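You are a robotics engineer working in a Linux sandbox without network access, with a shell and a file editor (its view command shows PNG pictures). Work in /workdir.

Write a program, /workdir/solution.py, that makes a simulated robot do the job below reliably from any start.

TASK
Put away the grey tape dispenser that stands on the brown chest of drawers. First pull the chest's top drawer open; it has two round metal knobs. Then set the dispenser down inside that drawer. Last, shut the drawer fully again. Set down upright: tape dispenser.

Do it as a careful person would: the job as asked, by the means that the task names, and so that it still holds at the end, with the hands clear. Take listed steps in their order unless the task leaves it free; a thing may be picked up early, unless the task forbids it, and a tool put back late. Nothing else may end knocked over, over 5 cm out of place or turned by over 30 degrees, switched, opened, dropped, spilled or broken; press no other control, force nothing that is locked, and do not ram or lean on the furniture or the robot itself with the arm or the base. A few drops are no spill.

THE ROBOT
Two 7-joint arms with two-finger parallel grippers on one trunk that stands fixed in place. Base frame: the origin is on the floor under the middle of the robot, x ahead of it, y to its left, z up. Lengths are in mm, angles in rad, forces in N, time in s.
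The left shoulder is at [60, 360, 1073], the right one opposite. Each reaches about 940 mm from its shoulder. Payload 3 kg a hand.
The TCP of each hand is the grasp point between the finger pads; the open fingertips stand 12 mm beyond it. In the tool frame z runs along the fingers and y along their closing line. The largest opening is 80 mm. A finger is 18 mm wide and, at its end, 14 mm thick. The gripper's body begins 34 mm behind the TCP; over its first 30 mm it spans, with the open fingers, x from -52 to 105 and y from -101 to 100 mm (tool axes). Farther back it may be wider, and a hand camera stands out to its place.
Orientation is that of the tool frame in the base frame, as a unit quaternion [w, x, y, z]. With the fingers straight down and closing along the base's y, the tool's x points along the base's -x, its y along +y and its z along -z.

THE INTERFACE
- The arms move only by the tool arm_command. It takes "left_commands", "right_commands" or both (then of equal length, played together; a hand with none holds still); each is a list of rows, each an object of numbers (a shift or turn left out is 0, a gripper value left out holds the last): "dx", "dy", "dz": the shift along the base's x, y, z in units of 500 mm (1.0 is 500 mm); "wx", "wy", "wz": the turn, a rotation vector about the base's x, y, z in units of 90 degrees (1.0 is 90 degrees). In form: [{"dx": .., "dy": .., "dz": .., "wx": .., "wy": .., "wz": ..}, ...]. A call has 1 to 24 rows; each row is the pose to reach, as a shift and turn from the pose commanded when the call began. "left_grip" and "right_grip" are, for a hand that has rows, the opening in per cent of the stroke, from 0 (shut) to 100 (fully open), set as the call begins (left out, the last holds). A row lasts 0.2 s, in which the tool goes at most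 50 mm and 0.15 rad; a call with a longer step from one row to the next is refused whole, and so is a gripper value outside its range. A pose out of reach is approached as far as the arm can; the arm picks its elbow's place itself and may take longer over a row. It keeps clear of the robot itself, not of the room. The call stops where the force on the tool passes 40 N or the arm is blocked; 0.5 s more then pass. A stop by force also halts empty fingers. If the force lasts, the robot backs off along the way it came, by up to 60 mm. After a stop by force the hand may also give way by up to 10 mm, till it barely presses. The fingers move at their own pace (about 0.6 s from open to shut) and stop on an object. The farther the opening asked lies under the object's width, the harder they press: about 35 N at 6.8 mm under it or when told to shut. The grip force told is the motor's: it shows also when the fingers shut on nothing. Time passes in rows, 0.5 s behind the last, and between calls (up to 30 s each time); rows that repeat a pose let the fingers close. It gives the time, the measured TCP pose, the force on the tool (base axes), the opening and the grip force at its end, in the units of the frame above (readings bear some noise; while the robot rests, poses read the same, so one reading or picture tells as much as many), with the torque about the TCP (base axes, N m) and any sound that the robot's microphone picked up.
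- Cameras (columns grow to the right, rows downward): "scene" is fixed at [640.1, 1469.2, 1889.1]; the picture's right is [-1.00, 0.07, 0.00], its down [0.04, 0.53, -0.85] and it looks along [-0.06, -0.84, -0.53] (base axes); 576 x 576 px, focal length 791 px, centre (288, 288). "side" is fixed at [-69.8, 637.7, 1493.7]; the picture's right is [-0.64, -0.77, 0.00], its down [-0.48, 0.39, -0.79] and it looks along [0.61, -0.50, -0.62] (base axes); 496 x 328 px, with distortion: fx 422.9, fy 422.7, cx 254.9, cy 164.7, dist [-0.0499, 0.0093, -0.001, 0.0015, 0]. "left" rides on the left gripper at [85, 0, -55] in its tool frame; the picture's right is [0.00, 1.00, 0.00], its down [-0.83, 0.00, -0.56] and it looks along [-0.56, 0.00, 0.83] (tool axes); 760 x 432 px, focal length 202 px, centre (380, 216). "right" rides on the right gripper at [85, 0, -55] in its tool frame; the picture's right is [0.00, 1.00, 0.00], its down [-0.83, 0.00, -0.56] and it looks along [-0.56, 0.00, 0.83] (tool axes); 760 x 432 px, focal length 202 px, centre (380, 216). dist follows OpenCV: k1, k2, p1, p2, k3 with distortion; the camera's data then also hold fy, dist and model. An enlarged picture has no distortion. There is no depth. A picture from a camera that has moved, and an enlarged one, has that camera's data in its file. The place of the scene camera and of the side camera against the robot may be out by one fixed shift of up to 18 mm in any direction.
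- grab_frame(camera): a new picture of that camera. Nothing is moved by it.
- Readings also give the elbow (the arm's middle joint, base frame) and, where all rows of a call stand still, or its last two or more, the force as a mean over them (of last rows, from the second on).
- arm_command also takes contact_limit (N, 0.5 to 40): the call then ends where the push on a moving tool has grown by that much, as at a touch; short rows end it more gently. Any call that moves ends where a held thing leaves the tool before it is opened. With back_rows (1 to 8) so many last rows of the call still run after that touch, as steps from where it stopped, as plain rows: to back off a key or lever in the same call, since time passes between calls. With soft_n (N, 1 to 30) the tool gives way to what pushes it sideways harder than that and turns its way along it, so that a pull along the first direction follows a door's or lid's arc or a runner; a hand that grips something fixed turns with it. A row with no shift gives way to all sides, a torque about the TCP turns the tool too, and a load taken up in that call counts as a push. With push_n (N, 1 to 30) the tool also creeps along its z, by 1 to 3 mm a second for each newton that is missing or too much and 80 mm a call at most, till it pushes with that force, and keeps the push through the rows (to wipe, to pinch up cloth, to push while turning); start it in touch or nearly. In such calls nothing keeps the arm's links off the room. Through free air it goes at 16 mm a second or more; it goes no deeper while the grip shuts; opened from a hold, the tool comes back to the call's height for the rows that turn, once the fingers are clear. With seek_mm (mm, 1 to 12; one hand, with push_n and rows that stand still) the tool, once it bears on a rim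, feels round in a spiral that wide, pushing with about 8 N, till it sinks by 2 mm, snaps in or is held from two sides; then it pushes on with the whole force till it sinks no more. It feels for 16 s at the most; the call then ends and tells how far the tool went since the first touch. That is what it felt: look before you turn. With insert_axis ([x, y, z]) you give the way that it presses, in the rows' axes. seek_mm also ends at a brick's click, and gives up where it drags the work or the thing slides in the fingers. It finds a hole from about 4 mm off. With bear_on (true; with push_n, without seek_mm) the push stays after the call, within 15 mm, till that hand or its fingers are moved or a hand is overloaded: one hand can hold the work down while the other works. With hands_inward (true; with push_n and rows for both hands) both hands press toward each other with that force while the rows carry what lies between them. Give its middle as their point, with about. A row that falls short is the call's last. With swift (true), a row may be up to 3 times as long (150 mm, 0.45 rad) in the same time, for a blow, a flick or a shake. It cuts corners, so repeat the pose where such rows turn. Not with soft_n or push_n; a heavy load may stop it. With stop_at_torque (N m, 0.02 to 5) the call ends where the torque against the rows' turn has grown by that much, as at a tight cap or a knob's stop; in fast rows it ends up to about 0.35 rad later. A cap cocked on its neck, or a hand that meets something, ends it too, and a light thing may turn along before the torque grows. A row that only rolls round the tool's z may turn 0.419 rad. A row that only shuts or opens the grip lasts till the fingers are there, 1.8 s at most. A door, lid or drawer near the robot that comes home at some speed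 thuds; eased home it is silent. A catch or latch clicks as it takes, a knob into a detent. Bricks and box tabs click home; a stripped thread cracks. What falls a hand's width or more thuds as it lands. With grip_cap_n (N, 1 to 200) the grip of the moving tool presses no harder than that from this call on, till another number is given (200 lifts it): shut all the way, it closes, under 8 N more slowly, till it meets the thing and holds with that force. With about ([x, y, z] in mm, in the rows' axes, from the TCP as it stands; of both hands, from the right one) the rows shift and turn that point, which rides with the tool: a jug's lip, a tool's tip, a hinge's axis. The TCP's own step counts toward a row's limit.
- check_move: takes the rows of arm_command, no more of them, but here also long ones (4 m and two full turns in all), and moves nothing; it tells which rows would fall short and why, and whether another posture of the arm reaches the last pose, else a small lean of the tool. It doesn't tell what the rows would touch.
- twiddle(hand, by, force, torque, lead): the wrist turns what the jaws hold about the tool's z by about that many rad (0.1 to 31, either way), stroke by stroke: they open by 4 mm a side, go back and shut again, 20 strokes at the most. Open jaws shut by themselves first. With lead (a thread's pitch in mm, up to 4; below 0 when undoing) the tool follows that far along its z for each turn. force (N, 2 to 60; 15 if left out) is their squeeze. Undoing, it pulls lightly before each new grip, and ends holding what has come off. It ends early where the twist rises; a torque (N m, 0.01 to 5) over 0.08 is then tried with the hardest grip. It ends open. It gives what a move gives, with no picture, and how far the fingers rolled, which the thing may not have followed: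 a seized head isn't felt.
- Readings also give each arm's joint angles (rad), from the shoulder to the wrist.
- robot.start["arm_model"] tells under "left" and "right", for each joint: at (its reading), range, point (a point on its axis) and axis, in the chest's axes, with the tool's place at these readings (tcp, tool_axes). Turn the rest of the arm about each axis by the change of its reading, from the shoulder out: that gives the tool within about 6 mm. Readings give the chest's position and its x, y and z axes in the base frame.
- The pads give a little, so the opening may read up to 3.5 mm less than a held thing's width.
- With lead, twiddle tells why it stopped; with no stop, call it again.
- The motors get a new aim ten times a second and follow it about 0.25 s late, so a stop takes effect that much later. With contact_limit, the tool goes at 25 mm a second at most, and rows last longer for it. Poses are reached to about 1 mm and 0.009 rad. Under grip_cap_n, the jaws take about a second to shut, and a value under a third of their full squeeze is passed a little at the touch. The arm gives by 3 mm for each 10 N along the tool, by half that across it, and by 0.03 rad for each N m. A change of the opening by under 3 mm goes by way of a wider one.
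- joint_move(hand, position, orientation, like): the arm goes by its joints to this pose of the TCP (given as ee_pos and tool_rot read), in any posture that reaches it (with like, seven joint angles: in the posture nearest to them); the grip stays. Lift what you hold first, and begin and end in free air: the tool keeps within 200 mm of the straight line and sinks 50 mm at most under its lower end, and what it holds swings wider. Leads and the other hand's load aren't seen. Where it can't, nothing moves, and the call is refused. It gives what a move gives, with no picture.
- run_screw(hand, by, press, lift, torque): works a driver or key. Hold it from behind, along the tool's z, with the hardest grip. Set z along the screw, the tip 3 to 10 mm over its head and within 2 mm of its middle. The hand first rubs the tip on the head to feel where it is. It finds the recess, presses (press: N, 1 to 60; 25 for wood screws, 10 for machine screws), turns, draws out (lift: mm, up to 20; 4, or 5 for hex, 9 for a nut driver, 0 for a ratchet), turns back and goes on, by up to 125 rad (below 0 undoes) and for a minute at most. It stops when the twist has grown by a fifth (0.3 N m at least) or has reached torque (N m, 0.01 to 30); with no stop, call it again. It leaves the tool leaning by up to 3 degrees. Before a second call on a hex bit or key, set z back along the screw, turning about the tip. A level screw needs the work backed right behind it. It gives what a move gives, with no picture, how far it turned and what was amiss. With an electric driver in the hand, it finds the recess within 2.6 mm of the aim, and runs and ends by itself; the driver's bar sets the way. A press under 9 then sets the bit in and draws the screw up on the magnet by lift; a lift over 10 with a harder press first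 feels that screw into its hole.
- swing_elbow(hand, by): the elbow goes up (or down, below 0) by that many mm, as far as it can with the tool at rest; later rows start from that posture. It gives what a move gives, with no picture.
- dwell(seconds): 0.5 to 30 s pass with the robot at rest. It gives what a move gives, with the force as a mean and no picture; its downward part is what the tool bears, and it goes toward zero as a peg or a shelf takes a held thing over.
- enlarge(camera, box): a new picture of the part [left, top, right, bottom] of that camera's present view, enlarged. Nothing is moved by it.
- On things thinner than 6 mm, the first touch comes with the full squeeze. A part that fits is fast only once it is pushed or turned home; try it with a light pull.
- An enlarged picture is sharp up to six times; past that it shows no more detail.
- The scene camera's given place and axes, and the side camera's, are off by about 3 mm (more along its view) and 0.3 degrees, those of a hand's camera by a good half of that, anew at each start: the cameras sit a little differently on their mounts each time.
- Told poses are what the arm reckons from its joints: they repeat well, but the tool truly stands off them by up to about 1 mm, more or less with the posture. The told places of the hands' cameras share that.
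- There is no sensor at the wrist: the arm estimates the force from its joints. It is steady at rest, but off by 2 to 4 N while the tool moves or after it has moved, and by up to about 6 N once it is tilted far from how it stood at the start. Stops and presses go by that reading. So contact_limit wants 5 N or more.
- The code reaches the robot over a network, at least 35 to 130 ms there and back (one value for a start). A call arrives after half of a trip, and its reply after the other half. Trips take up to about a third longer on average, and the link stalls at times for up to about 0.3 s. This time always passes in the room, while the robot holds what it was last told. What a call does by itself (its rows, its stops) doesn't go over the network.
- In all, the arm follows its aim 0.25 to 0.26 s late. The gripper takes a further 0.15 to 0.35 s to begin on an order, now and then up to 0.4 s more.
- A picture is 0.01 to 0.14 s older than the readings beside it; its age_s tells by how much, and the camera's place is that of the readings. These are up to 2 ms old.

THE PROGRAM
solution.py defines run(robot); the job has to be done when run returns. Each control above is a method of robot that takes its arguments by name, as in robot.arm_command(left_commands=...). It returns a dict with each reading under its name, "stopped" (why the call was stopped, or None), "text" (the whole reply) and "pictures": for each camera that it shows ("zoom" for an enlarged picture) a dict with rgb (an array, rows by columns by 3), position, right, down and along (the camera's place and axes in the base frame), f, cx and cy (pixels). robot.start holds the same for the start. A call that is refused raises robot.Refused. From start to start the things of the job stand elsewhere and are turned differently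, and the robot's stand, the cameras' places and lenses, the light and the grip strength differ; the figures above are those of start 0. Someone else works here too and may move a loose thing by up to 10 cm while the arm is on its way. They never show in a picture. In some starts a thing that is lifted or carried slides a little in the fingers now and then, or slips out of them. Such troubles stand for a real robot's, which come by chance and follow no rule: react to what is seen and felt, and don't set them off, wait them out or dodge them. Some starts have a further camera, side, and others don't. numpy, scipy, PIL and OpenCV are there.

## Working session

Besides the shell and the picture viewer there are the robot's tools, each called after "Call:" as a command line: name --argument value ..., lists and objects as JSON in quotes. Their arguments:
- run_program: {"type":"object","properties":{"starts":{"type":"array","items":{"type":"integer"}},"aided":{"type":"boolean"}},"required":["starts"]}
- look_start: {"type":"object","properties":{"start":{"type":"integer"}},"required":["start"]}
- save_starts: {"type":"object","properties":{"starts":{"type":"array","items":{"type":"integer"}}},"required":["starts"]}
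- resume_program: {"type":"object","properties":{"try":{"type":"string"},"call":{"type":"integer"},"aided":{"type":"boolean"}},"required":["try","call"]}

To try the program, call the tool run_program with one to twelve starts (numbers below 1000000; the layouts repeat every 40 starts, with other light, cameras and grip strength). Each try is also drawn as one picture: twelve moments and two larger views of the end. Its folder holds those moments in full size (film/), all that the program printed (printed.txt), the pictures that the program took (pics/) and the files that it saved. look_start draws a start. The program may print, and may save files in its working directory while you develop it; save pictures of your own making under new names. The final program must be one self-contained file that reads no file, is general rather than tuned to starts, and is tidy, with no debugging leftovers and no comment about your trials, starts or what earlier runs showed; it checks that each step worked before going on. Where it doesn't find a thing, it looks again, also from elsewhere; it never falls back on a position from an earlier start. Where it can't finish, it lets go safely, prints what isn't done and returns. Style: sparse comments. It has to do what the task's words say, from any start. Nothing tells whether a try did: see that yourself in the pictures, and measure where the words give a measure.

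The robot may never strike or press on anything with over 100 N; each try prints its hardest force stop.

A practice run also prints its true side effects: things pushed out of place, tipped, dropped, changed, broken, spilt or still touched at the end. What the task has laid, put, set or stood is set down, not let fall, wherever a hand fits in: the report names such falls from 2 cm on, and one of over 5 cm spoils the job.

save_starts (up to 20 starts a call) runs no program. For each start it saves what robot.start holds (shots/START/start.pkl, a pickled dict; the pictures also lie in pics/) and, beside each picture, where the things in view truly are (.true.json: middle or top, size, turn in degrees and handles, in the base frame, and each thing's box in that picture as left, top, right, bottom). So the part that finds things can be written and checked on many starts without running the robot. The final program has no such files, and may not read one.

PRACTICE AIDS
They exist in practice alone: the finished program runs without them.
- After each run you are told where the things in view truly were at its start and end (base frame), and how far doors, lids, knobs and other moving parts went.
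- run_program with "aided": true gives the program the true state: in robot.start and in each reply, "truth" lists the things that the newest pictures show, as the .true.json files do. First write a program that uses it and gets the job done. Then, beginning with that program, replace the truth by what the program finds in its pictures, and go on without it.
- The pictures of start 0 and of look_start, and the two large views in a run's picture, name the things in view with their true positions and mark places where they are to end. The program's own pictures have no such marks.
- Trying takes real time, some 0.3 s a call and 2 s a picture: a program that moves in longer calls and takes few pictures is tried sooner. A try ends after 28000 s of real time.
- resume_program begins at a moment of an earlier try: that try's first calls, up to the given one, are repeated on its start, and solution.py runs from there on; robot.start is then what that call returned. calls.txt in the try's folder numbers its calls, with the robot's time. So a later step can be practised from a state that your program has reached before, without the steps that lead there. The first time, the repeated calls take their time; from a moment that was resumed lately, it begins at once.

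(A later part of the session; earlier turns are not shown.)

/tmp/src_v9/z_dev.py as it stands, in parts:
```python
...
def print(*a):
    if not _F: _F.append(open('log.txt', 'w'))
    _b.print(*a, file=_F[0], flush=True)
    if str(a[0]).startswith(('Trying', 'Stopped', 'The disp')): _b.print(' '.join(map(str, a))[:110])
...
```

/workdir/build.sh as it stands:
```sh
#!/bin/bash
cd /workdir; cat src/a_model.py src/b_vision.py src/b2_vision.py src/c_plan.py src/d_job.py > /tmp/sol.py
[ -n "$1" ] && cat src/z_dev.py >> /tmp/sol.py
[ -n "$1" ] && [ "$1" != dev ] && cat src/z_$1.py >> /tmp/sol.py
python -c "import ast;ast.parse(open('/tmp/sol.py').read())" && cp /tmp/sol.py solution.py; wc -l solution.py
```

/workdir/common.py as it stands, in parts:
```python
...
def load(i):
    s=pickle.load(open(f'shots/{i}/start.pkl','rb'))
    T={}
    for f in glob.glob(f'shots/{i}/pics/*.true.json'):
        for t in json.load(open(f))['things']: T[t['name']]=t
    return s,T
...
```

View /workdir/runs/045_start146/film.png

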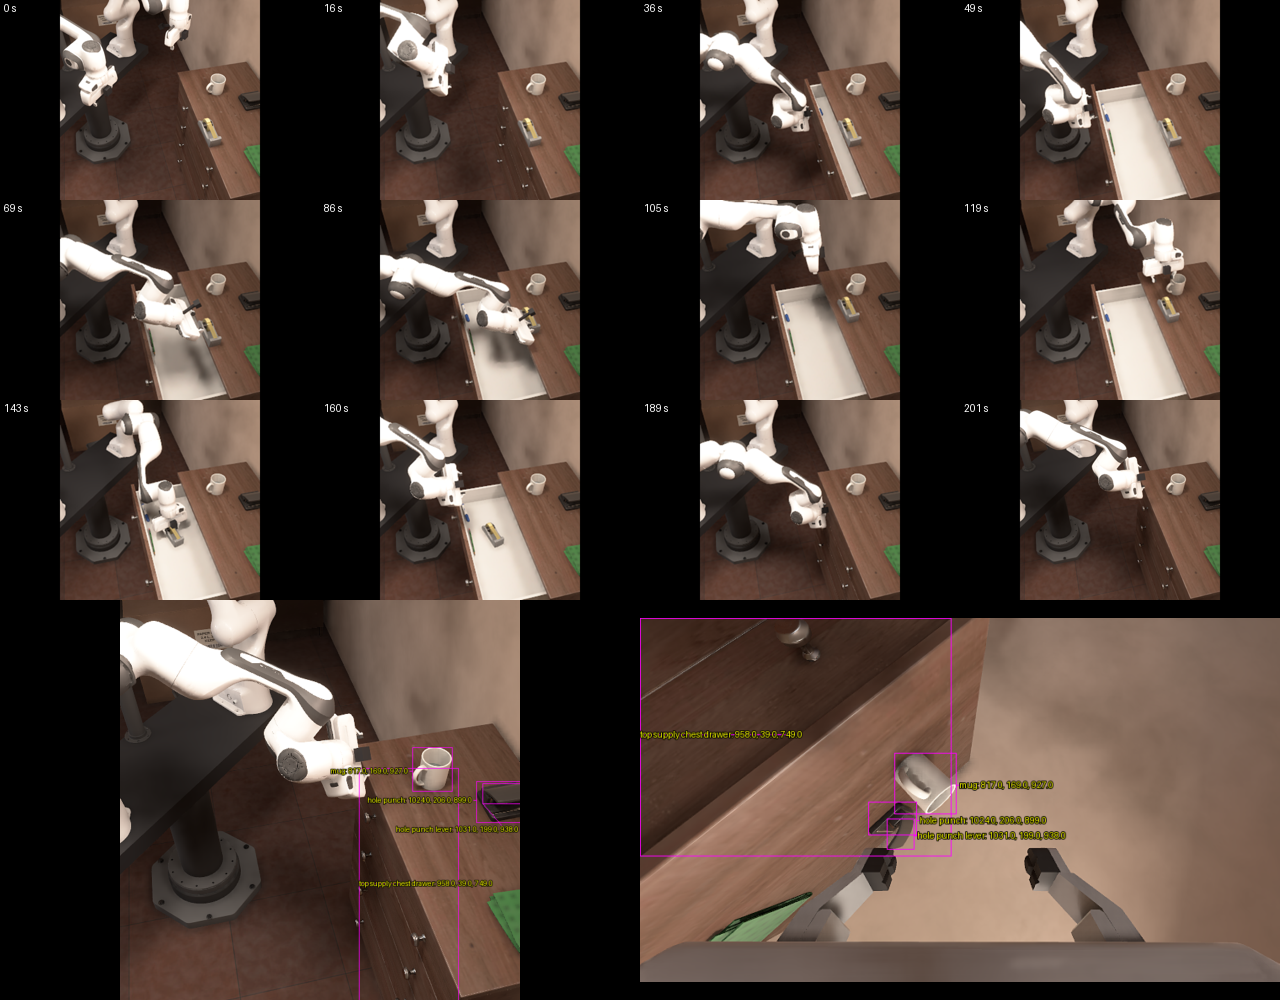

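```bash
cd /workdir && cat > solution.py <<'E'
def run(robot):
    s = robot.start
    print(s["clock"], s["right_ee_pos"], s["right_force"], s["right_opening"], s["stopped"], [l for l in s["text"].split("\n") if "heard" in l])
E
```

```text
(no output)
```

Call:
resume_program --try "045_start146" --call 96

```text
start 146: the program ran to its end; ended at 189 s after 0 calls; force stops 1, the hardest at 40 N; side effects: chest drawer4 is still touched; picture: runs/046_start146/film.png
truly, at the start (base frame, mm): top supply chest drawer middle [958.0, 39.0, 749.0], slid to 0.0 (shut 0.0, open 343.0); tape dispenser middle [915.0, -108.0, 916.0], turned 138.0 degrees; mug middle [817.0, 169.0, 927.0], turned -115.0 degrees
truly, at the end (base frame, mm): top supply chest drawer middle [958.0, 39.0, 749.0], slid to -0.0 (shut 0.0, open 343.0); tape dispenser middle [929.0, 104.0, 751.0], turned 150.0 degrees; mug middle [817.0, 169.0, 927.0], turned -115.0 degrees; second supply chest drawer middle [958.0, 39.0, 566.0], slid to 0.0 (shut 0.0, open 343.0); hole punch middle [1024.0, 206.0, 899.0], turned 45.0 degrees; hole punch lever middle [1031.0, 199.0, 938.0], turned to -0.0 degrees (shut 0.0, open 16.0)
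truly, parts that move: top supply chest drawer slides from 0 (shut) to 343 (open) mm: 0 at the start, 0 to 297.9 on the way, -0 at the end; hole punch lever turns from 0 (shut) to 16 (open) degrees: -0 at the start, -0 to -0 on the way, -0 at the end; second supply chest drawer slides from 0 (shut) to 343 (open) mm: 0 at the start, 0 to 0 on the way, 0 at the end
189.2 [700.9, 60.8, 771.6] [-11.2, -11.4, 0.2] 34.1 None []
```

```bash
cd /workdir && cp keep/final_v3.py solution.py
```

```text
(no output)
```

```bash
cd /workdir && cat > /tmp/diag.py <<'E'
def run(robot):
    s = robot.start
    print(s["clock"], s["right_ee_pos"], s["right_force"], s["right_opening"], s["stopped"], [l for l in s["text"].split("\n") if "heard" in l])
E
cp /tmp/diag.py solution.py; grep -h -B8 -A3 "heard: click" runs/040_start26/log.txt | sed 's/ q \[[^]]*\]//' | cut -c1-110 | tail -14
```

```text
  233.5 arm_c r [ 482.7 -156.   770.9] F [2.5 2.7 1.8] op 34.0 ff 30.2 T0  {'right_grip': 0}  
  236.3 arm_c r [547.5 -90.8 771. ] F [-9.4 -8.1  1. ] op 34.0 ff 29.7 T0    
  239.2 arm_c r [621.3 -17.2 770.9] F [-11.   -4.6   3.5] op 34.0 ff 30.1 T0    
  242.0 arm_c r [690.1  51.4 770.9] F [-10.2  -5.2   2. ] op 34.0 ff 29.5 T0    
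  242.8 arm_c r [691.   52.6 771.2] F [-9.4 -6.   0.8] op 34.0 ff 29.6 T0    
  243.6 arm_c r [692.3  53.5 771.2] F [-10.   -6.    1.9] op 34.0 ff 29.4 T0    
  244.4 arm_c r [693.1  54.3 771. ] F [-7.7 -8.9  0.9] op 34.0 ff 29.6 T0    
  245.2 arm_c r [694.   55.6 771. ] F [-8.9 -6.5  1.5] op 34.0 ff 29.9 T0    
     TEXT ['heard: click']
  245.9 arm_c r [694.   55.6 771. ] F [-14.1 -10.7   3. ] op 34.0 ff 29.6 T0    
  246.7 arm_c r [694.   55.6 771. ] F [-16.7 -12.    3.5] op 34.0 ff 29.7 T0    
  247.5 arm_c r [694.1  55.7 771. ] F [-20.1 -14.2   2.8] op 34.0 ff 30.1 T0    
```

Call:
resume_program --try "045_start146" --call 95

```text
start 146: the program ran to its end; ended at 188 s after 0 calls; force stops 1, the hardest at 40 N; side effects: chest drawer4 is still touched; picture: runs/047_start146/film.png
truly, at the start (base frame, mm): top supply chest drawer middle [958.0, 39.0, 749.0], slid to 0.0 (shut 0.0, open 343.0); tape dispenser middle [915.0, -108.0, 916.0], turned 138.0 degrees; mug middle [817.0, 169.0, 927.0], turned -115.0 degrees
truly, at the end (base frame, mm): top supply chest drawer middle [958.0, 39.0, 749.0], slid to -0.0 (shut 0.0, open 343.0); tape dispenser middle [929.0, 104.0, 751.0], turned 150.0 degrees; mug middle [817.0, 169.0, 927.0], turned -115.0 degrees; second supply chest drawer middle [958.0, 39.0, 566.0], slid to 0.0 (shut 0.0, open 343.0); hole punch middle [1024.0, 206.0, 899.0], turned 45.0 degrees; hole punch lever middle [1031.0, 199.0, 938.0], turned to -0.0 degrees (shut 0.0, open 16.0)
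truly, parts that move: top supply chest drawer slides from 0 (shut) to 343 (open) mm: 0 at the start, 0 to 297.9 on the way, -0 at the end; hole punch lever turns from 0 (shut) to 16 (open) degrees: -0 at the start, -0 to -0 on the way, -0 at the end; second supply chest drawer slides from 0 (shut) to 343 (open) mm: 0 at the start, 0 to 0 on the way, 0 at the end
188.4 [700.0, 60.1, 771.5] [-10.4, -11.0, 3.3] 34.1 None []
```

```bash
cd /workdir && cp keep/final_v3.py solution.py
```

```text
(no output)
```

```bash
cd /workdir && cp /tmp/diag.py solution.py
```

```text
(no output)
```

Call:
resume_program --try "045_start146" --call 76

```text
start 146: the program ran to its end; ended at 159 s after 0 calls; force stops 1, the hardest at 40 N; side effects: none; picture: runs/048_start146/film.png
truly, at the start (base frame, mm): top supply chest drawer middle [958.0, 39.0, 749.0], slid to 0.0 (shut 0.0, open 343.0); tape dispenser middle [915.0, -108.0, 916.0], turned 138.0 degrees; mug middle [817.0, 169.0, 927.0], turned -115.0 degrees
truly, at the end (base frame, mm): top supply chest drawer middle [748.0, -172.0, 749.0], slid to 297.9 (shut 0.0, open 343.0); tape dispenser middle [718.0, -107.0, 751.0], turned 150.0 degrees; top supply chest drawer inside top [791.0, -129.0, 715.0], turned -45.0 degrees; pencil middle [642.0, -200.0, 726.0], turned -47.0 degrees; marker pen middle [499.0, -49.0, 724.0], turned -41.0 degrees; pencil middle [643.0, -200.0, 719.0], turned -47.0 degrees; mug middle [817.0, 169.0, 927.0], turned -115.0 degrees
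truly, parts that move: top supply chest drawer slides from 0 (shut) to 343 (open) mm: 0 at the start, 0 to 297.9 on the way, 297.9 at the end; hole punch lever turns from 0 (shut) to 16 (open) degrees: -0 at the start, -0 to -0 on the way, -0 at the end; second supply chest drawer slides from 0 (shut) to 343 (open) mm: 0 at the start, 0 to 0 on the way, 0 at the end
159.4 [549.2, -138.4, 1059.7] [0.7, 0.1, 1.9] 79.3 None []
```

```bash
cd /workdir && cp keep/final_v3.py solution.py
```

```text
(no output)
```

```bash
cd /workdir && cp /tmp/diag.py solution.py
```

```text
(no output)
```

Call:
resume_program --try "045_start146" --call 18

```text
start 146: the program ran to its end; ended at 42 s after 0 calls; force stops 0; side effects: chest drawer4 is still touched; picture: runs/049_start146/film.png
truly, at the start (base frame, mm): top supply chest drawer middle [958.0, 39.0, 749.0], slid to 0.0 (shut 0.0, open 343.0); tape dispenser middle [915.0, -108.0, 916.0], turned 138.0 degrees; mug middle [817.0, 169.0, 927.0], turned -115.0 degrees
truly, at the end (base frame, mm): top supply chest drawer middle [748.0, -172.0, 749.0], slid to 297.9 (shut 0.0, open 343.0); tape dispenser middle [915.0, -108.0, 916.0], turned 138.0 degrees; top supply chest drawer inside top [791.0, -129.0, 715.0], turned -45.0 degrees; marker pen middle [499.0, -49.0, 724.0], turned -41.0 degrees; pencil middle [643.0, -200.0, 726.0], turned -47.0 degrees; pencil middle [643.0, -200.0, 719.0], turned -47.0 degrees
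truly, parts that move: top supply chest drawer slides from 0 (shut) to 343 (open) mm: 0 at the start, 0 to 297.9 on the way, 297.9 at the end; hole punch lever turns from 0 (shut) to 16 (open) degrees: -0 at the start, -0 to -0 on the way, -0 at the end; second supply chest drawer slides from 0 (shut) to 343 (open) mm: 0 at the start, 0 to 0 on the way, 0 at the end
41.6 [485.2, -152.2, 770.0] [12.1, 10.9, 0.7] 34.2 None []
```

```bash
cd /workdir && cp keep/final_v3.py solution.py
```

```text
(no output)
```

```bash
cd /workdir && cat > /tmp/diag.py <<'E'
def run(robot):
    s = robot.start
    print(s["clock"], *[s[f"{h}_{k}"] for h in ("left", "right") for k in ("ee_pos", "force", "opening", "joint angles")], s["stopped"])
E
cp /tmp/diag.py solution.py
```

```text
(no output)
```

Call:
resume_program --try "045_start146" --call 67

```text
start 146: the program ran to its end; ended at 140 s after 0 calls; force stops 1, the hardest at 52 N; side effects: dispenser is still touched; tape dispenser was let fall 4 cm into its place; picture: runs/050_start146/film.png
truly, at the start (base frame, mm): top supply chest drawer middle [958.0, 39.0, 749.0], slid to 0.0 (shut 0.0, open 343.0); tape dispenser middle [915.0, -108.0, 916.0], turned 138.0 degrees; mug middle [817.0, 169.0, 927.0], turned -115.0 degrees
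truly, at the end (base frame, mm): top supply chest drawer middle [748.0, -172.0, 749.0], slid to 297.9 (shut 0.0, open 343.0); tape dispenser middle [811.0, -14.0, 916.0], turned 147.0 degrees; top supply chest drawer inside top [791.0, -129.0, 715.0], turned -45.0 degrees; mug middle [817.0, 169.0, 927.0], turned -115.0 degrees; pencil middle [643.0, -200.0, 726.0], turned -47.0 degrees; pencil middle [643.0, -200.0, 719.0], turned -47.0 degrees; pencil middle [630.0, -209.0, 719.0], turned -48.0 degrees; marker pen middle [499.0, -49.0, 724.0], turned -41.0 degrees; hole punch middle [1024.0, 206.0, 899.0], turned 45.0 degrees; hole punch lever middle [1031.0, 199.0, 938.0], turned to -0.0 degrees (shut 0.0, open 16.0); second supply chest drawer middle [958.0, 39.0, 566.0], slid to 0.0 (shut 0.0, open 343.0); folded cleaning cloth middle [1200.0, -101.0, 890.0], turned -45.0 degrees
truly, parts that move: top supply chest drawer slides from 0 (shut) to 343 (open) mm: 0 at the start, 0 to 297.9 on the way, 297.9 at the end; hole punch lever turns from 0 (shut) to 16 (open) degrees: -0 at the start, -0 to -0 on the way, -0 at the end; second supply chest drawer slides from 0 (shut) to 343 (open) mm: 0 at the start, 0 to 0 on the way, 0 at the end
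139.8 [753.9, -54.4, 912.9] [-0.3, -1.2, 0.3] 0.0 [0.478, 0.864, 0.098, 1.26, -0.188, 0.73, 0.075] [329.7, -490.0, 1249.9] [-0.4, 1.4, 0.2] 79.3 [-0.113, -0.817, -0.201, 2.306, -0.15, 1.644, -0.262] stopped in row 8 (left hand): the force on the tool changed by as much as was asked; the commanded pose now lies on the row's line, as far along as the tool got
```

```bash
cd /workdir && cp keep/final_v3.py solution.py
```

```text
(no output)
```

```bash
cd /workdir && cmp solution.py keep/final_v3.py && echo "final_v3 in place"; cp /tmp/diag.py solution.py
```

```text
final_v3 in place
```

Call:
resume_program --try "045_start146" --call 42

```text
start 146: the program ran to its end; ended at 89 s after 0 calls; force stops 0; side effects: dispenser is still touched; picture: runs/051_start146/film.png
truly, at the start (base frame, mm): top supply chest drawer middle [958.0, 39.0, 749.0], slid to 0.0 (shut 0.0, open 343.0); tape dispenser middle [915.0, -108.0, 916.0], turned 138.0 degrees; mug middle [817.0, 169.0, 927.0], turned -115.0 degrees
truly, at the end (base frame, mm): top supply chest drawer middle [748.0, -172.0, 749.0], slid to 297.9 (shut 0.0, open 343.0); tape dispenser middle [850.0, 19.0, 916.0], turned 138.0 degrees; top supply chest drawer inside top [791.0, -129.0, 715.0], turned -45.0 degrees; mug middle [817.0, 169.0, 927.0], turned -115.0 degrees; hole punch lever middle [1031.0, 199.0, 938.0], turned to -0.0 degrees (shut 0.0, open 16.0); hole punch middle [1024.0, 206.0, 899.0], turned 45.0 degrees; folded cleaning cloth middle [1200.0, -101.0, 890.0], turned -45.0 degrees; pencil middle [643.0, -200.0, 726.0], turned -47.0 degrees; pencil middle [643.0, -200.0, 719.0], turned -47.0 degrees; pencil middle [630.0, -209.0, 719.0], turned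 -48.0 degrees; second supply chest drawer middle [958.0, 39.0, 566.0], slid to 0.0 (shut 0.0, open 343.0); marker pen middle [499.0, -49.0, 724.0], turned -41.0 degrees
truly, parts that move: top supply chest drawer slides from 0 (shut) to 343 (open) mm: 0 at the start, 0 to 297.9 on the way, 297.9 at the end; hole punch lever turns from 0 (shut) to 16 (open) degrees: -0 at the start, -0 to -0 on the way, -0 at the end; second supply chest drawer slides from 0 (shut) to 343 (open) mm: 0 at the start, 0 to 0 on the way, 0 at the end
89.0 [330.3, 490.2, 1250.1] [1.2, 1.1, 1.0] 80.0 [0.056, -0.848, -0.302, 2.3, -0.225, 1.663, -0.168] [883.1, -44.2, 933.7] [5.3, -2.5, 0.8] 16.4 [0.187, 1.044, 0.316, 1.094, 1.056, 0.281, 1.6] None
```

```bash
cd /workdir && cp keep/final_v3.py solution.py
```

```text
(no output)
```

```bash
cd /workdir && cp /tmp/diag.py solution.py
```

```text
(no output)
```

Call:
resume_program --try "045_start146" --call 57

```text
start 146: the program ran to its end; ended at 119 s after 0 calls; force stops 0; side effects: none; picture: runs/052_start146/film.png
truly, at the start (base frame, mm): top supply chest drawer middle [958.0, 39.0, 749.0], slid to 0.0 (shut 0.0, open 343.0); tape dispenser middle [915.0, -108.0, 916.0], turned 138.0 degrees; mug middle [817.0, 169.0, 927.0], turned -115.0 degrees
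truly, at the end (base frame, mm): top supply chest drawer middle [748.0, -172.0, 749.0], slid to 297.9 (shut 0.0, open 343.0); tape dispenser middle [850.0, 20.0, 916.0], turned 138.0 degrees; top supply chest drawer inside top [791.0, -129.0, 715.0], turned -45.0 degrees; mug middle [817.0, 169.0, 927.0], turned -115.0 degrees; hole punch lever middle [1031.0, 199.0, 938.0], turned to -0.0 degrees (shut 0.0, open 16.0); hole punch middle [1024.0, 206.0, 899.0], turned 45.0 degrees; pencil middle [643.0, -200.0, 726.0], turned -47.0 degrees; pencil middle [643.0, -200.0, 719.0], turned -47.0 degrees
truly, parts that move: top supply chest drawer slides from 0 (shut) to 343 (open) mm: 0 at the start, 0 to 297.9 on the way, 297.9 at the end; hole punch lever turns from 0 (shut) to 16 (open) degrees: -0 at the start, -0 to -0 on the way, -0 at the end; second supply chest drawer slides from 0 (shut) to 343 (open) mm: 0 at the start, 0 to 0 on the way, 0 at the end
119.0 [786.0, 56.8, 1059.7] [1.1, 0.4, -0.2] 80.0 [0.253, 0.668, 0.187, 1.206, -0.033, 1.026, -0.337] [329.7, -490.2, 1250.0] [0.8, 0.7, 1.8] 79.3 [-0.113, -0.817, -0.202, 2.306, -0.15, 1.642, -0.262] None
```

```bash
cd /workdir && cp keep/final_v3.py solution.py
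```

```text
(no output)
```

```bash
cd /workdir && cp /tmp/diag.py solution.py
```

```text
(no output)
```

Call:
resume_program --try "045_start146" --call 71

```text
start 146: the program ran to its end; ended at 146 s after 0 calls; force stops 0; side effects: tape dispenser was let fall 4 cm into its place; picture: runs/053_start146/film.png
truly, at the start (base frame, mm): top supply chest drawer middle [958.0, 39.0, 749.0], slid to 0.0 (shut 0.0, open 343.0); tape dispenser middle [915.0, -108.0, 916.0], turned 138.0 degrees; mug middle [817.0, 169.0, 927.0], turned -115.0 degrees
truly, at the end (base frame, mm): top supply chest drawer middle [748.0, -172.0, 749.0], slid to 297.9 (shut 0.0, open 343.0); tape dispenser middle [824.0, -2.0, 916.0], turned 137.0 degrees; top supply chest drawer inside top [791.0, -129.0, 715.0], turned -45.0 degrees; mug middle [817.0, 169.0, 927.0], turned -115.0 degrees; hole punch lever middle [1031.0, 199.0, 938.0], turned to -0.0 degrees (shut 0.0, open 16.0)
truly, parts that move: top supply chest drawer slides from 0 (shut) to 343 (open) mm: 0 at the start, 0 to 297.9 on the way, 297.9 at the end; hole punch lever turns from 0 (shut) to 16 (open) degrees: -0 at the start, -0 to -0 on the way, -0 at the end; second supply chest drawer slides from 0 (shut) to 343 (open) mm: 0 at the start, 0 to 0 on the way, 0 at the end
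146.1 [751.6, -53.3, 1182.8] [-2.0, 0.5, 0.0] 79.4 [0.515, 0.902, 0.106, 0.487, -0.129, 1.463, -0.017] [329.8, -490.0, 1250.2] [1.2, 0.5, 1.0] 79.3 [-0.113, -0.817, -0.201, 2.306, -0.15, 1.644, -0.262] None
```

```bash
cd /workdir && cp keep/final_v3.py solution.py
```

```text
(no output)
```

```bash
cd /workdir && ./build.sh dev
```

```text
1429 solution.py
```

Call:
run_program --starts '[146]' --aided true

```text
start 146: the program ran to its end; ended at 233 s after 117 calls; force stops 0; side effects: none; picture: runs/054_start146/film.png
truly, at the start (base frame, mm): top supply chest drawer middle [958.0, 39.0, 749.0], slid to 0.0 (shut 0.0, open 343.0); tape dispenser middle [915.0, -108.0, 916.0], turned 138.0 degrees; mug middle [817.0, 169.0, 927.0], turned -115.0 degrees
truly, at the end (base frame, mm): top supply chest drawer middle [958.0, 39.0, 749.0], slid to 0.0 (shut 0.0, open 343.0); tape dispenser middle [993.0, -26.0, 751.0], turned 105.0 degrees; mug middle [817.0, 169.0, 927.0], turned -115.0 degrees; pencil middle [853.0, 11.0, 726.0], turned -47.0 degrees; pencil middle [841.0, 1.0, 719.0], turned -48.0 degrees; marker pen middle [709.0, 161.0, 724.0], turned -41.0 degrees; pencil middle [853.0, 11.0, 719.0], turned -47.0 degrees; hole punch lever middle [1031.0, 199.0, 938.0], turned to -0.0 degrees (shut 0.0, open 16.0); hole punch middle [1024.0, 206.0, 899.0], turned 45.0 degrees
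truly, parts that move: top supply chest drawer slides from 0 (shut) to 343 (open) mm: 0 at the start, 0 to 298.6 on the way, 0 at the end; hole punch lever turns from 0 (shut) to 16 (open) degrees: -0 at the start, -0 to -0 on the way, -0 at the end; second supply chest drawer slides from 0 (shut) to 343 (open) mm: 0 at the start, 0 to 0 on the way, 0 at the end
Trying again: the dispenser is not where it should be
The dispenser stands in the top drawer, and the drawer is shut.
```

```bash
cd /workdir && cp keep/final_v3.py solution.py; d=$(ls -d runs/*_start146 | tail -1); awk '/carry_options \([1-9]/{f=1} f' $d/log.txt | grep -v "fit_disp\|view#\|spot_knob\|^\* things" | cut -c1-190 | head -60
```

```text
* carry_options (5, (8.09, right, [0.68, 0.64, -0.31, 1.41, -0.4, 0.57, -2.22], Grip(flipped=False, roll=0, lean=-40, x=24, z=39, side=0), <[ 781.9 -238.7  715. ] 105.3>, 45)) 2.0s
  154.9 joint r [ 782.9  -71.9 1102.9] F [-0.9  0.5  1.9] op 79.8 ff 0.2 T0 q [ 0.4  0.5 -0.   1.3 -0.3  0.9 -1.1] [ 0.5  0.5 -0.1  1.3 -0.2  0.9 -1.1]   
  157.2 joint r [ 809.3  -39.4 1060.6] F [0.6 1.4 2.3] op 79.8 ff 0.1 T0 q [ 0.7  0.6 -0.3  1.4 -0.4  0.6 -2.2] [ 0.7  0.6 -0.3  1.4 -0.4  0.6 -2.2]   
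  162.1 arm_c r [850.8 -24.6 976.4] F [2.1 1.3 4.3] op 79.8 ff 0.0 T0 q [ 0.6  0.9 -0.3  1.2 -0.3  0.5 -2.2]  {'contact_limit': 15}  
  165.8 arm_c r [878.9 -28.6 921.7] F [1.7 1.9 2.4] op 79.8 ff 0.1 T0 q [ 0.6  1.1 -0.3  0.9 -0.3  0.6 -2.2]  {'contact_limit': 10}  
  167.6 arm_c r [878.9 -28.6 921.7] F [1.4 1.6 3.4] op 58.0 ff 13.8 T0 q [ 0.6  1.1 -0.3  0.9 -0.3  0.6 -2.2]  {'right_grip': 0}  
  169.0 arm_c r [878.9 -28.6 921.7] F [1.3 1.6 3.3] op 58.0 ff 21.7 T0 q [ 0.6  1.1 -0.3  0.9 -0.3  0.6 -2.2]  {'right_grip': 0}  
  171.2 arm_c r [879.  -28.2 966.8] F [ 0.1  1.1 -2.3] op 58.0 ff 21.8 T2 q [ 0.6  1.  -0.2  0.9 -0.3  0.6 -2.3]    
  174.6 arm_c r [ 826.9 -120.1  965.7] F [ 1.1  1.4 -3.9] op 58.0 ff 22.1 T2 q [ 0.8  0.9 -0.5  1.3 -0.3  0.8 -1.8]    
  178.2 arm_c r [ 775.6 -213.7  966.4] F [ 1.4  2.4 -3.5] op 58.0 ff 22.4 T1 q [ 0.8  0.8 -0.6  1.4 -0.3  1.1 -1.4]    
  182.3 arm_c r [ 774.6 -214.1  776.3] F [ 0.4  1.8 -3.4] op 58.0 ff 22.0 T3 q [ 0.7  1.1 -0.6  1.3 -0.2  0.9 -1.3]    
  185.2 arm_c r [ 774.4 -213.4  760.5] F [ 2.   1.  -4.2] op 58.0 ff 21.9 T1 q [ 0.7  1.2 -0.6  1.3 -0.2  0.9 -1.2]  {'contact_limit': 12} stopped in row 11 (right hand): the force on the to
     TEXT ["stopped in row 11 (right hand): the force on the tool changed by as much as was asked; the commanded pose now lies on the row's line, as far along as the tool got"]
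  186.4 arm_c r [ 774.7 -213.3  761.2] F [1.2 1.5 0.6] op 80.0 ff 0.0 T0 q [ 0.7  1.2 -0.6  1.3 -0.2  0.9 -1.2]  {'right_grip': 100}  
  188.2 arm_c r [ 774.7 -213.7  811.9] F [0.8 1.8 1.4] op 80.0 ff 0.1 T0 q [ 0.7  1.1 -0.6  1.3 -0.2  0.9 -1.3]    
  191.5 arm_c r [ 774.7 -213.3 1060. ] F [ 0.6  3.2 -0.7] op 80.0 ff 0.1 T0 q [ 0.8  0.7 -0.6  1.3 -0.3  1.3 -1.5]    
  193.6 joint r [ 654.5 -172.2 1013.4] F [0.4 0.9 0.5] op 80.0 ff 0.1 T0 q [ 0.6  0.3 -0.4  1.8  0.5  1.1 -1.3] [ 0.6  0.3 -0.4  1.8  0.5  1.1 -1.3]   
  195.6 joint r [ 549.1 -139.7 1059.1] F [2.2 1.1 1.2] op 80.0 ff 0.0 T0 q [ 0.3 -0.1 -0.1  2.4  1.4  1.  -1.2] [ 0.3 -0.1 -0.1  2.4  1.4  1.  -1.2]   
  199.0 arm_c r [ 500.9 -188.8  910.6] F [4.  1.  0.9] op 80.0 ff 0.1 T0 q [ 0.2  0.1 -0.1  2.5  1.5  1.  -1.6]    
  201.6 arm_c r [ 500.9 -186.7  806. ] F [1.6 1.7 0.4] op 80.0 ff 0.1 T0 q [ 0.2  0.4 -0.1  2.4  1.7  1.  -1.9]    
* pass_knob <[ 485.9 -150.2  771.1] 45.3> 0.1s
  204.8 arm_c r [ 485.3 -152.9  773. ] F [2.1 1.  0.9] op 80.0 ff 0.2 T0 q [ 0.3  0.5 -0.1  2.4  1.8  1.  -1.9]  {'contact_limit': 12}  
  207.5 arm_c r [ 486.4 -153.1  771.7] F [ 3.  -1.5  2.7] op 34.2 ff 12.8 T0 q [ 0.3  0.5 -0.1  2.4  1.8  1.  -1.9]  {'right_grip': 0}  
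  208.8 arm_c r [ 486.4 -153.1  771.7] F [ 3.1 -1.6  2.5] op 34.1 ff 22.0 T0 q [ 0.3  0.5 -0.1  2.4  1.8  1.  -1.9]  {'right_grip': 0}  
  211.6 arm_c r [552.  -87.8 771.8] F [-8.  -8.7  1.9] op 34.1 ff 22.7 T0 q [ 0.3  0.6 -0.   2.2  1.8  0.9 -1.8]    
  214.7 arm_c r [624.7 -15.2 771.6] F [-7.7 -9.5  0.6] op 34.1 ff 22.0 T0 q [ 0.4  0.8 -0.   1.9  1.8  0.8 -1.6]    
  217.5 arm_c r [694.6  54.4 771.6] F [-4.9 -8.3  1.5] op 34.1 ff 22.2 T0 q [ 0.5  1.  -0.   1.5  1.7  0.8 -1.4]    
  218.4 arm_c r [695.4  55.5 771.7] F [-6.2 -8.5  1.2] op 34.1 ff 22.1 T0 q [ 0.5  1.  -0.   1.5  1.7  0.8 -1.4]    
  219.2 arm_c r [696.3  56.2 771.8] F [-8.  -7.6  1.4] op 34.1 ff 21.7 T0 q [ 0.5  1.  -0.   1.5  1.7  0.8 -1.4]    
  220.0 arm_c r [697.5  57.2 771.8] F [-8.3 -9.2  1.9] op 34.1 ff 21.4 T0 q [ 0.5  1.  -0.   1.4  1.7  0.8 -1.4]    
     TEXT ['heard: click']
  220.9 arm_c r [698.2  57.9 771.6] F [ -8.  -10.5   0.9] op 34.1 ff 21.9 T0 q [ 0.5  1.  -0.   1.4  1.7  0.8 -1.4]    
  221.7 arm_c r [699.   58.7 771.9] F [ -8.9 -11.4   1.9] op 34.1 ff 21.9 T0 q [ 0.5  1.  -0.   1.4  1.7  0.8 -1.4]    
  222.6 arm_c r [699.7  59.4 771.9] F [ -8.9 -13.    1.1] op 34.2 ff 22.4 T0 q [ 0.5  1.  -0.   1.4  1.7  0.8 -1.3]    
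  223.4 arm_c r [699.8  59.4 771.9] F [ 2.2 -3.3 -4.3] op 34.1 ff 21.6 T0 q [ 0.5  1.  -0.   1.4  1.7  0.8 -1.4]    
  225.3 arm_c r [699.8  59.6 772.2] F [ 2.2 -0.5  1.1] op 80.0 ff 0.0 T0 q [ 0.5  1.  -0.   1.4  1.7  0.8 -1.4]  {'right_grip': 100}  
  226.7 arm_c r [713.2  25.2 807.7] F [1.7 2.4 1.5] op 80.0 ff 0.0 T0 q [ 0.5  0.9 -0.   1.5  1.6  0.8 -1.3]    
  229.3 arm_c r [711.   21.  910.9] F [ 1.8 -1.  -1. ] op 80.0 ff 0.0 T0 q [ 0.5  0.7 -0.1  1.6  1.5  0.8 -1.2]    
  232.8 arm_c r [ 690.4   -0.5 1060. ] F [1.8 0.5 0.7] op 80.0 ff 0.1 T0 q [ 0.5  0.4 -0.1  1.8  1.4  0.9 -1. ]    
* pass_knob <[696.8  59.7 767.9] 45.3> 0.1s
The dispenser stands in the top drawer, and the drawer is shut.
```

```bash
cd /workdir && cp /tmp/diag.py solution.py
```

```text
(no output)
```

Call:
resume_program --try "045_start146" --call 72

```text
start 146: the program ran to its end; ended at 149 s after 0 calls; force stops 0; side effects: tape dispenser was let fall 4 cm into its place; picture: runs/055_start146/film.png
truly, at the start (base frame, mm): top supply chest drawer middle [958.0, 39.0, 749.0], slid to 0.0 (shut 0.0, open 343.0); tape dispenser middle [915.0, -108.0, 916.0], turned 138.0 degrees; mug middle [817.0, 169.0, 927.0], turned -115.0 degrees
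truly, at the end (base frame, mm): top supply chest drawer middle [748.0, -172.0, 749.0], slid to 297.9 (shut 0.0, open 343.0); tape dispenser middle [824.0, -2.0, 916.0], turned 137.0 degrees; top supply chest drawer inside top [791.0, -129.0, 715.0], turned -45.0 degrees; mug middle [817.0, 169.0, 927.0], turned -115.0 degrees; hole punch lever middle [1031.0, 199.0, 938.0], turned to -0.0 degrees (shut 0.0, open 16.0)
truly, parts that move: top supply chest drawer slides from 0 (shut) to 343 (open) mm: 0 at the start, 0 to 297.9 on the way, 297.9 at the end; hole punch lever turns from 0 (shut) to 16 (open) degrees: -0 at the start, -0 to -0 on the way, -0 at the end; second supply chest drawer slides from 0 (shut) to 343 (open) mm: 0 at the start, 0 to 0 on the way, 0 at the end
148.8 [676.6, 156.0, 1205.6] [-0.7, -0.2, -0.3] 79.4 [0.414, 0.155, -0.056, 1.583, -0.162, 1.21, 0.052] [329.8, -489.8, 1250.0] [1.2, 0.9, 1.3] 79.3 [-0.113, -0.817, -0.201, 2.306, -0.15, 1.644, -0.262] None
```

```bash
cd /workdir && cp keep/final_v3.py solution.py
```

```text
(no output)
```

```bash
cd /workdir && cp /tmp/diag.py solution.py
```

```text
(no output)
```

Call:
resume_program --try "045_start146" --call 75

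```text
start 146: the program ran to its end; ended at 155 s after 0 calls; force stops 0; side effects: tape dispenser was let fall 4 cm into its place; picture: runs/056_start146/film.png
truly, at the start (base frame, mm): top supply chest drawer middle [958.0, 39.0, 749.0], slid to 0.0 (shut 0.0, open 343.0); tape dispenser middle [915.0, -108.0, 916.0], turned 138.0 degrees; mug middle [817.0, 169.0, 927.0], turned -115.0 degrees
truly, at the end (base frame, mm): top supply chest drawer middle [748.0, -172.0, 749.0], slid to 297.9 (shut 0.0, open 343.0); tape dispenser middle [824.0, -2.0, 916.0], turned 137.0 degrees; top supply chest drawer inside top [791.0, -129.0, 715.0], turned -45.0 degrees
truly, parts that move: top supply chest drawer slides from 0 (shut) to 343 (open) mm: 0 at the start, 0 to 297.9 on the way, 297.9 at the end; hole punch lever turns from 0 (shut) to 16 (open) degrees: -0 at the start, -0 to -0 on the way, -0 at the end
154.9 [330.9, 489.6, 1250.0] [-0.4, -0.1, 0.1] 79.4 [0.052, -0.846, -0.297, 2.3, -0.222, 1.662, -0.171] [477.9, -282.7, 1173.7] [-1.0, -0.9, 0.9] 79.3 [0.108, -0.449, -0.162, 2.339, 0.597, 1.306, -0.716] None
```

```bash
cd /workdir && cp keep/final_v3.py solution.py; ls runs/045_start146/pics | grep png | tr '\n' ' '
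```

```text
000_left.png 000_right.png 000_scene.png 000_side.png 002_left.png 005_right.png 010_right.png 013_right.png 015_right.png 028_right.png 031_right.png 033_right.png 037_right.png 039_right.png 042_right.png 045_right.png 047_right.png 062_right.png 064_right.png 067_right.png 075_left.png 077_left.png 091_left.png 100_right.png 102_right.png 104_right.png 126_right.png 128_right.png 131_right.png 
```

```bash
cd /workdir && ls runs/045_start146/film; for f in 075_left 077_left 091_left; do python -c "
import json;d=json.load(open('runs/045_start146/pics/$f.json'));print({k:d[k] for k in d if k in('position','along','right','down')})"; done; python - <<'E'
from PIL import Image
import glob
a=Image.open(glob.glob('/workdir/runs/045_start146/film/08_*')[0]).convert('RGB'); w,h=a.size; print(w,h)
a=a.crop((int(w*.3),int(h*.2),int(w*.8),int(h*.85))); a=a.resize((a.width*2,a.height*2),Image.LANCZOS)
b=Image.open('/workdir/runs/045_start146/pics/091_left.png').convert('RGB')
W=Image.new('RGB',(a.width+b.width,max(a.height,b.height))); W.paste(a,(0,0)); W.paste(b,(a.width,0)); W.save('/tmp/v.png')
E
```

```text
00_0s.png
01_16s.png
02_36s.png
03_49s.png
04_69s.png
05_86s.png
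06_105s.png
07_119s.png
08_143s.png
09_160s.png
10_189s.png
11_201s.png
{'position': [714.7, 121.2, 1091.6], 'right': [0.6693, 0.743, 0.0029], 'down': [0.4815, -0.4366, 0.76], 'along': [0.566, -0.5073, -0.6498]}
{'position': [758.2, 104.2, 1008.7], 'right': [0.6701, 0.7423, 0.0034], 'down': [0.4811, -0.4378, 0.7594], 'along': [0.5652, -0.5072, -0.6506]}
{'position': [620.1, -49.9, 1090.0], 'right': [0.4949, 0.8689, 0.0065], 'down': [0.5539, -0.3212, 0.7681], 'along': [0.6696, -0.3765, -0.6403]}
640 400
```

View /tmp/v.png

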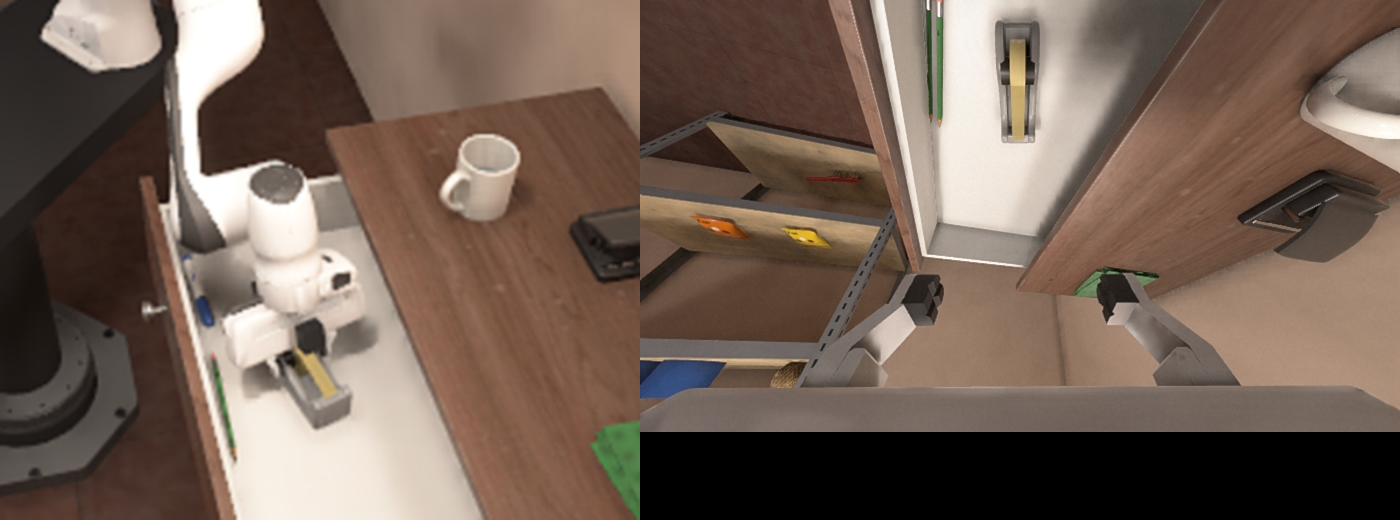

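```bash
cd /workdir && cp /tmp/diag.py solution.py
```

```text
(no output)
```

Call:
resume_program --try "048_start146" --call 67

```text
start 146: the program ran to its end; ended at 140 s after 0 calls; force stops 0; side effects: dispenser is still touched; tape dispenser was let fall 4 cm into its place; picture: runs/057_start146/film.png
truly, at the start (base frame, mm): top supply chest drawer middle [958.0, 39.0, 749.0], slid to 0.0 (shut 0.0, open 343.0); tape dispenser middle [915.0, -108.0, 916.0], turned 138.0 degrees; mug middle [817.0, 169.0, 927.0], turned -115.0 degrees
truly, at the end (base frame, mm): top supply chest drawer middle [748.0, -172.0, 749.0], slid to 297.9 (shut 0.0, open 343.0); tape dispenser middle [811.0, -14.0, 916.0], turned 147.0 degrees; top supply chest drawer inside top [791.0, -129.0, 715.0], turned -45.0 degrees; mug middle [817.0, 169.0, 927.0], turned -115.0 degrees; pencil middle [643.0, -200.0, 726.0], turned -47.0 degrees; pencil middle [643.0, -200.0, 719.0], turned -47.0 degrees; pencil middle [630.0, -209.0, 719.0], turned -48.0 degrees; marker pen middle [499.0, -49.0, 724.0], turned -41.0 degrees; hole punch middle [1024.0, 206.0, 899.0], turned 45.0 degrees; hole punch lever middle [1031.0, 199.0, 938.0], turned to -0.0 degrees (shut 0.0, open 16.0); second supply chest drawer middle [958.0, 39.0, 566.0], slid to 0.0 (shut 0.0, open 343.0); folded cleaning cloth middle [1200.0, -101.0, 890.0], turned -45.0 degrees
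truly, parts that move: top supply chest drawer slides from 0 (shut) to 343 (open) mm: 0 at the start, 0 to 297.9 on the way, 297.9 at the end; hole punch lever turns from 0 (shut) to 16 (open) degrees: -0 at the start, -0 to -0 on the way, -0 at the end; second supply chest drawer slides from 0 (shut) to 343 (open) mm: 0 at the start, 0 to 0 on the way, 0 at the end
139.8 [753.9, -54.4, 912.9] [-0.3, -1.2, 0.3] 0.0 [0.478, 0.864, 0.098, 1.26, -0.188, 0.73, 0.075] [329.7, -490.0, 1249.9] [-0.4, 1.4, 0.2] 79.3 [-0.113, -0.817, -0.201, 2.306, -0.15, 1.644, -0.262] stopped in row 8 (left hand): the force on the tool changed by as much as was asked; the commanded pose now lies on the row's line, as far along as the tool got
```

```bash
cd /workdir && cp keep/final_v3.py solution.py; wc -l runs/048_start146/calls.txt
```

```text
76 runs/048_start146/calls.txt
```

```bash
cd /workdir && cmp solution.py runs/045_start146/solution.py && echo "final file in place"
```

```text
final file in place
```

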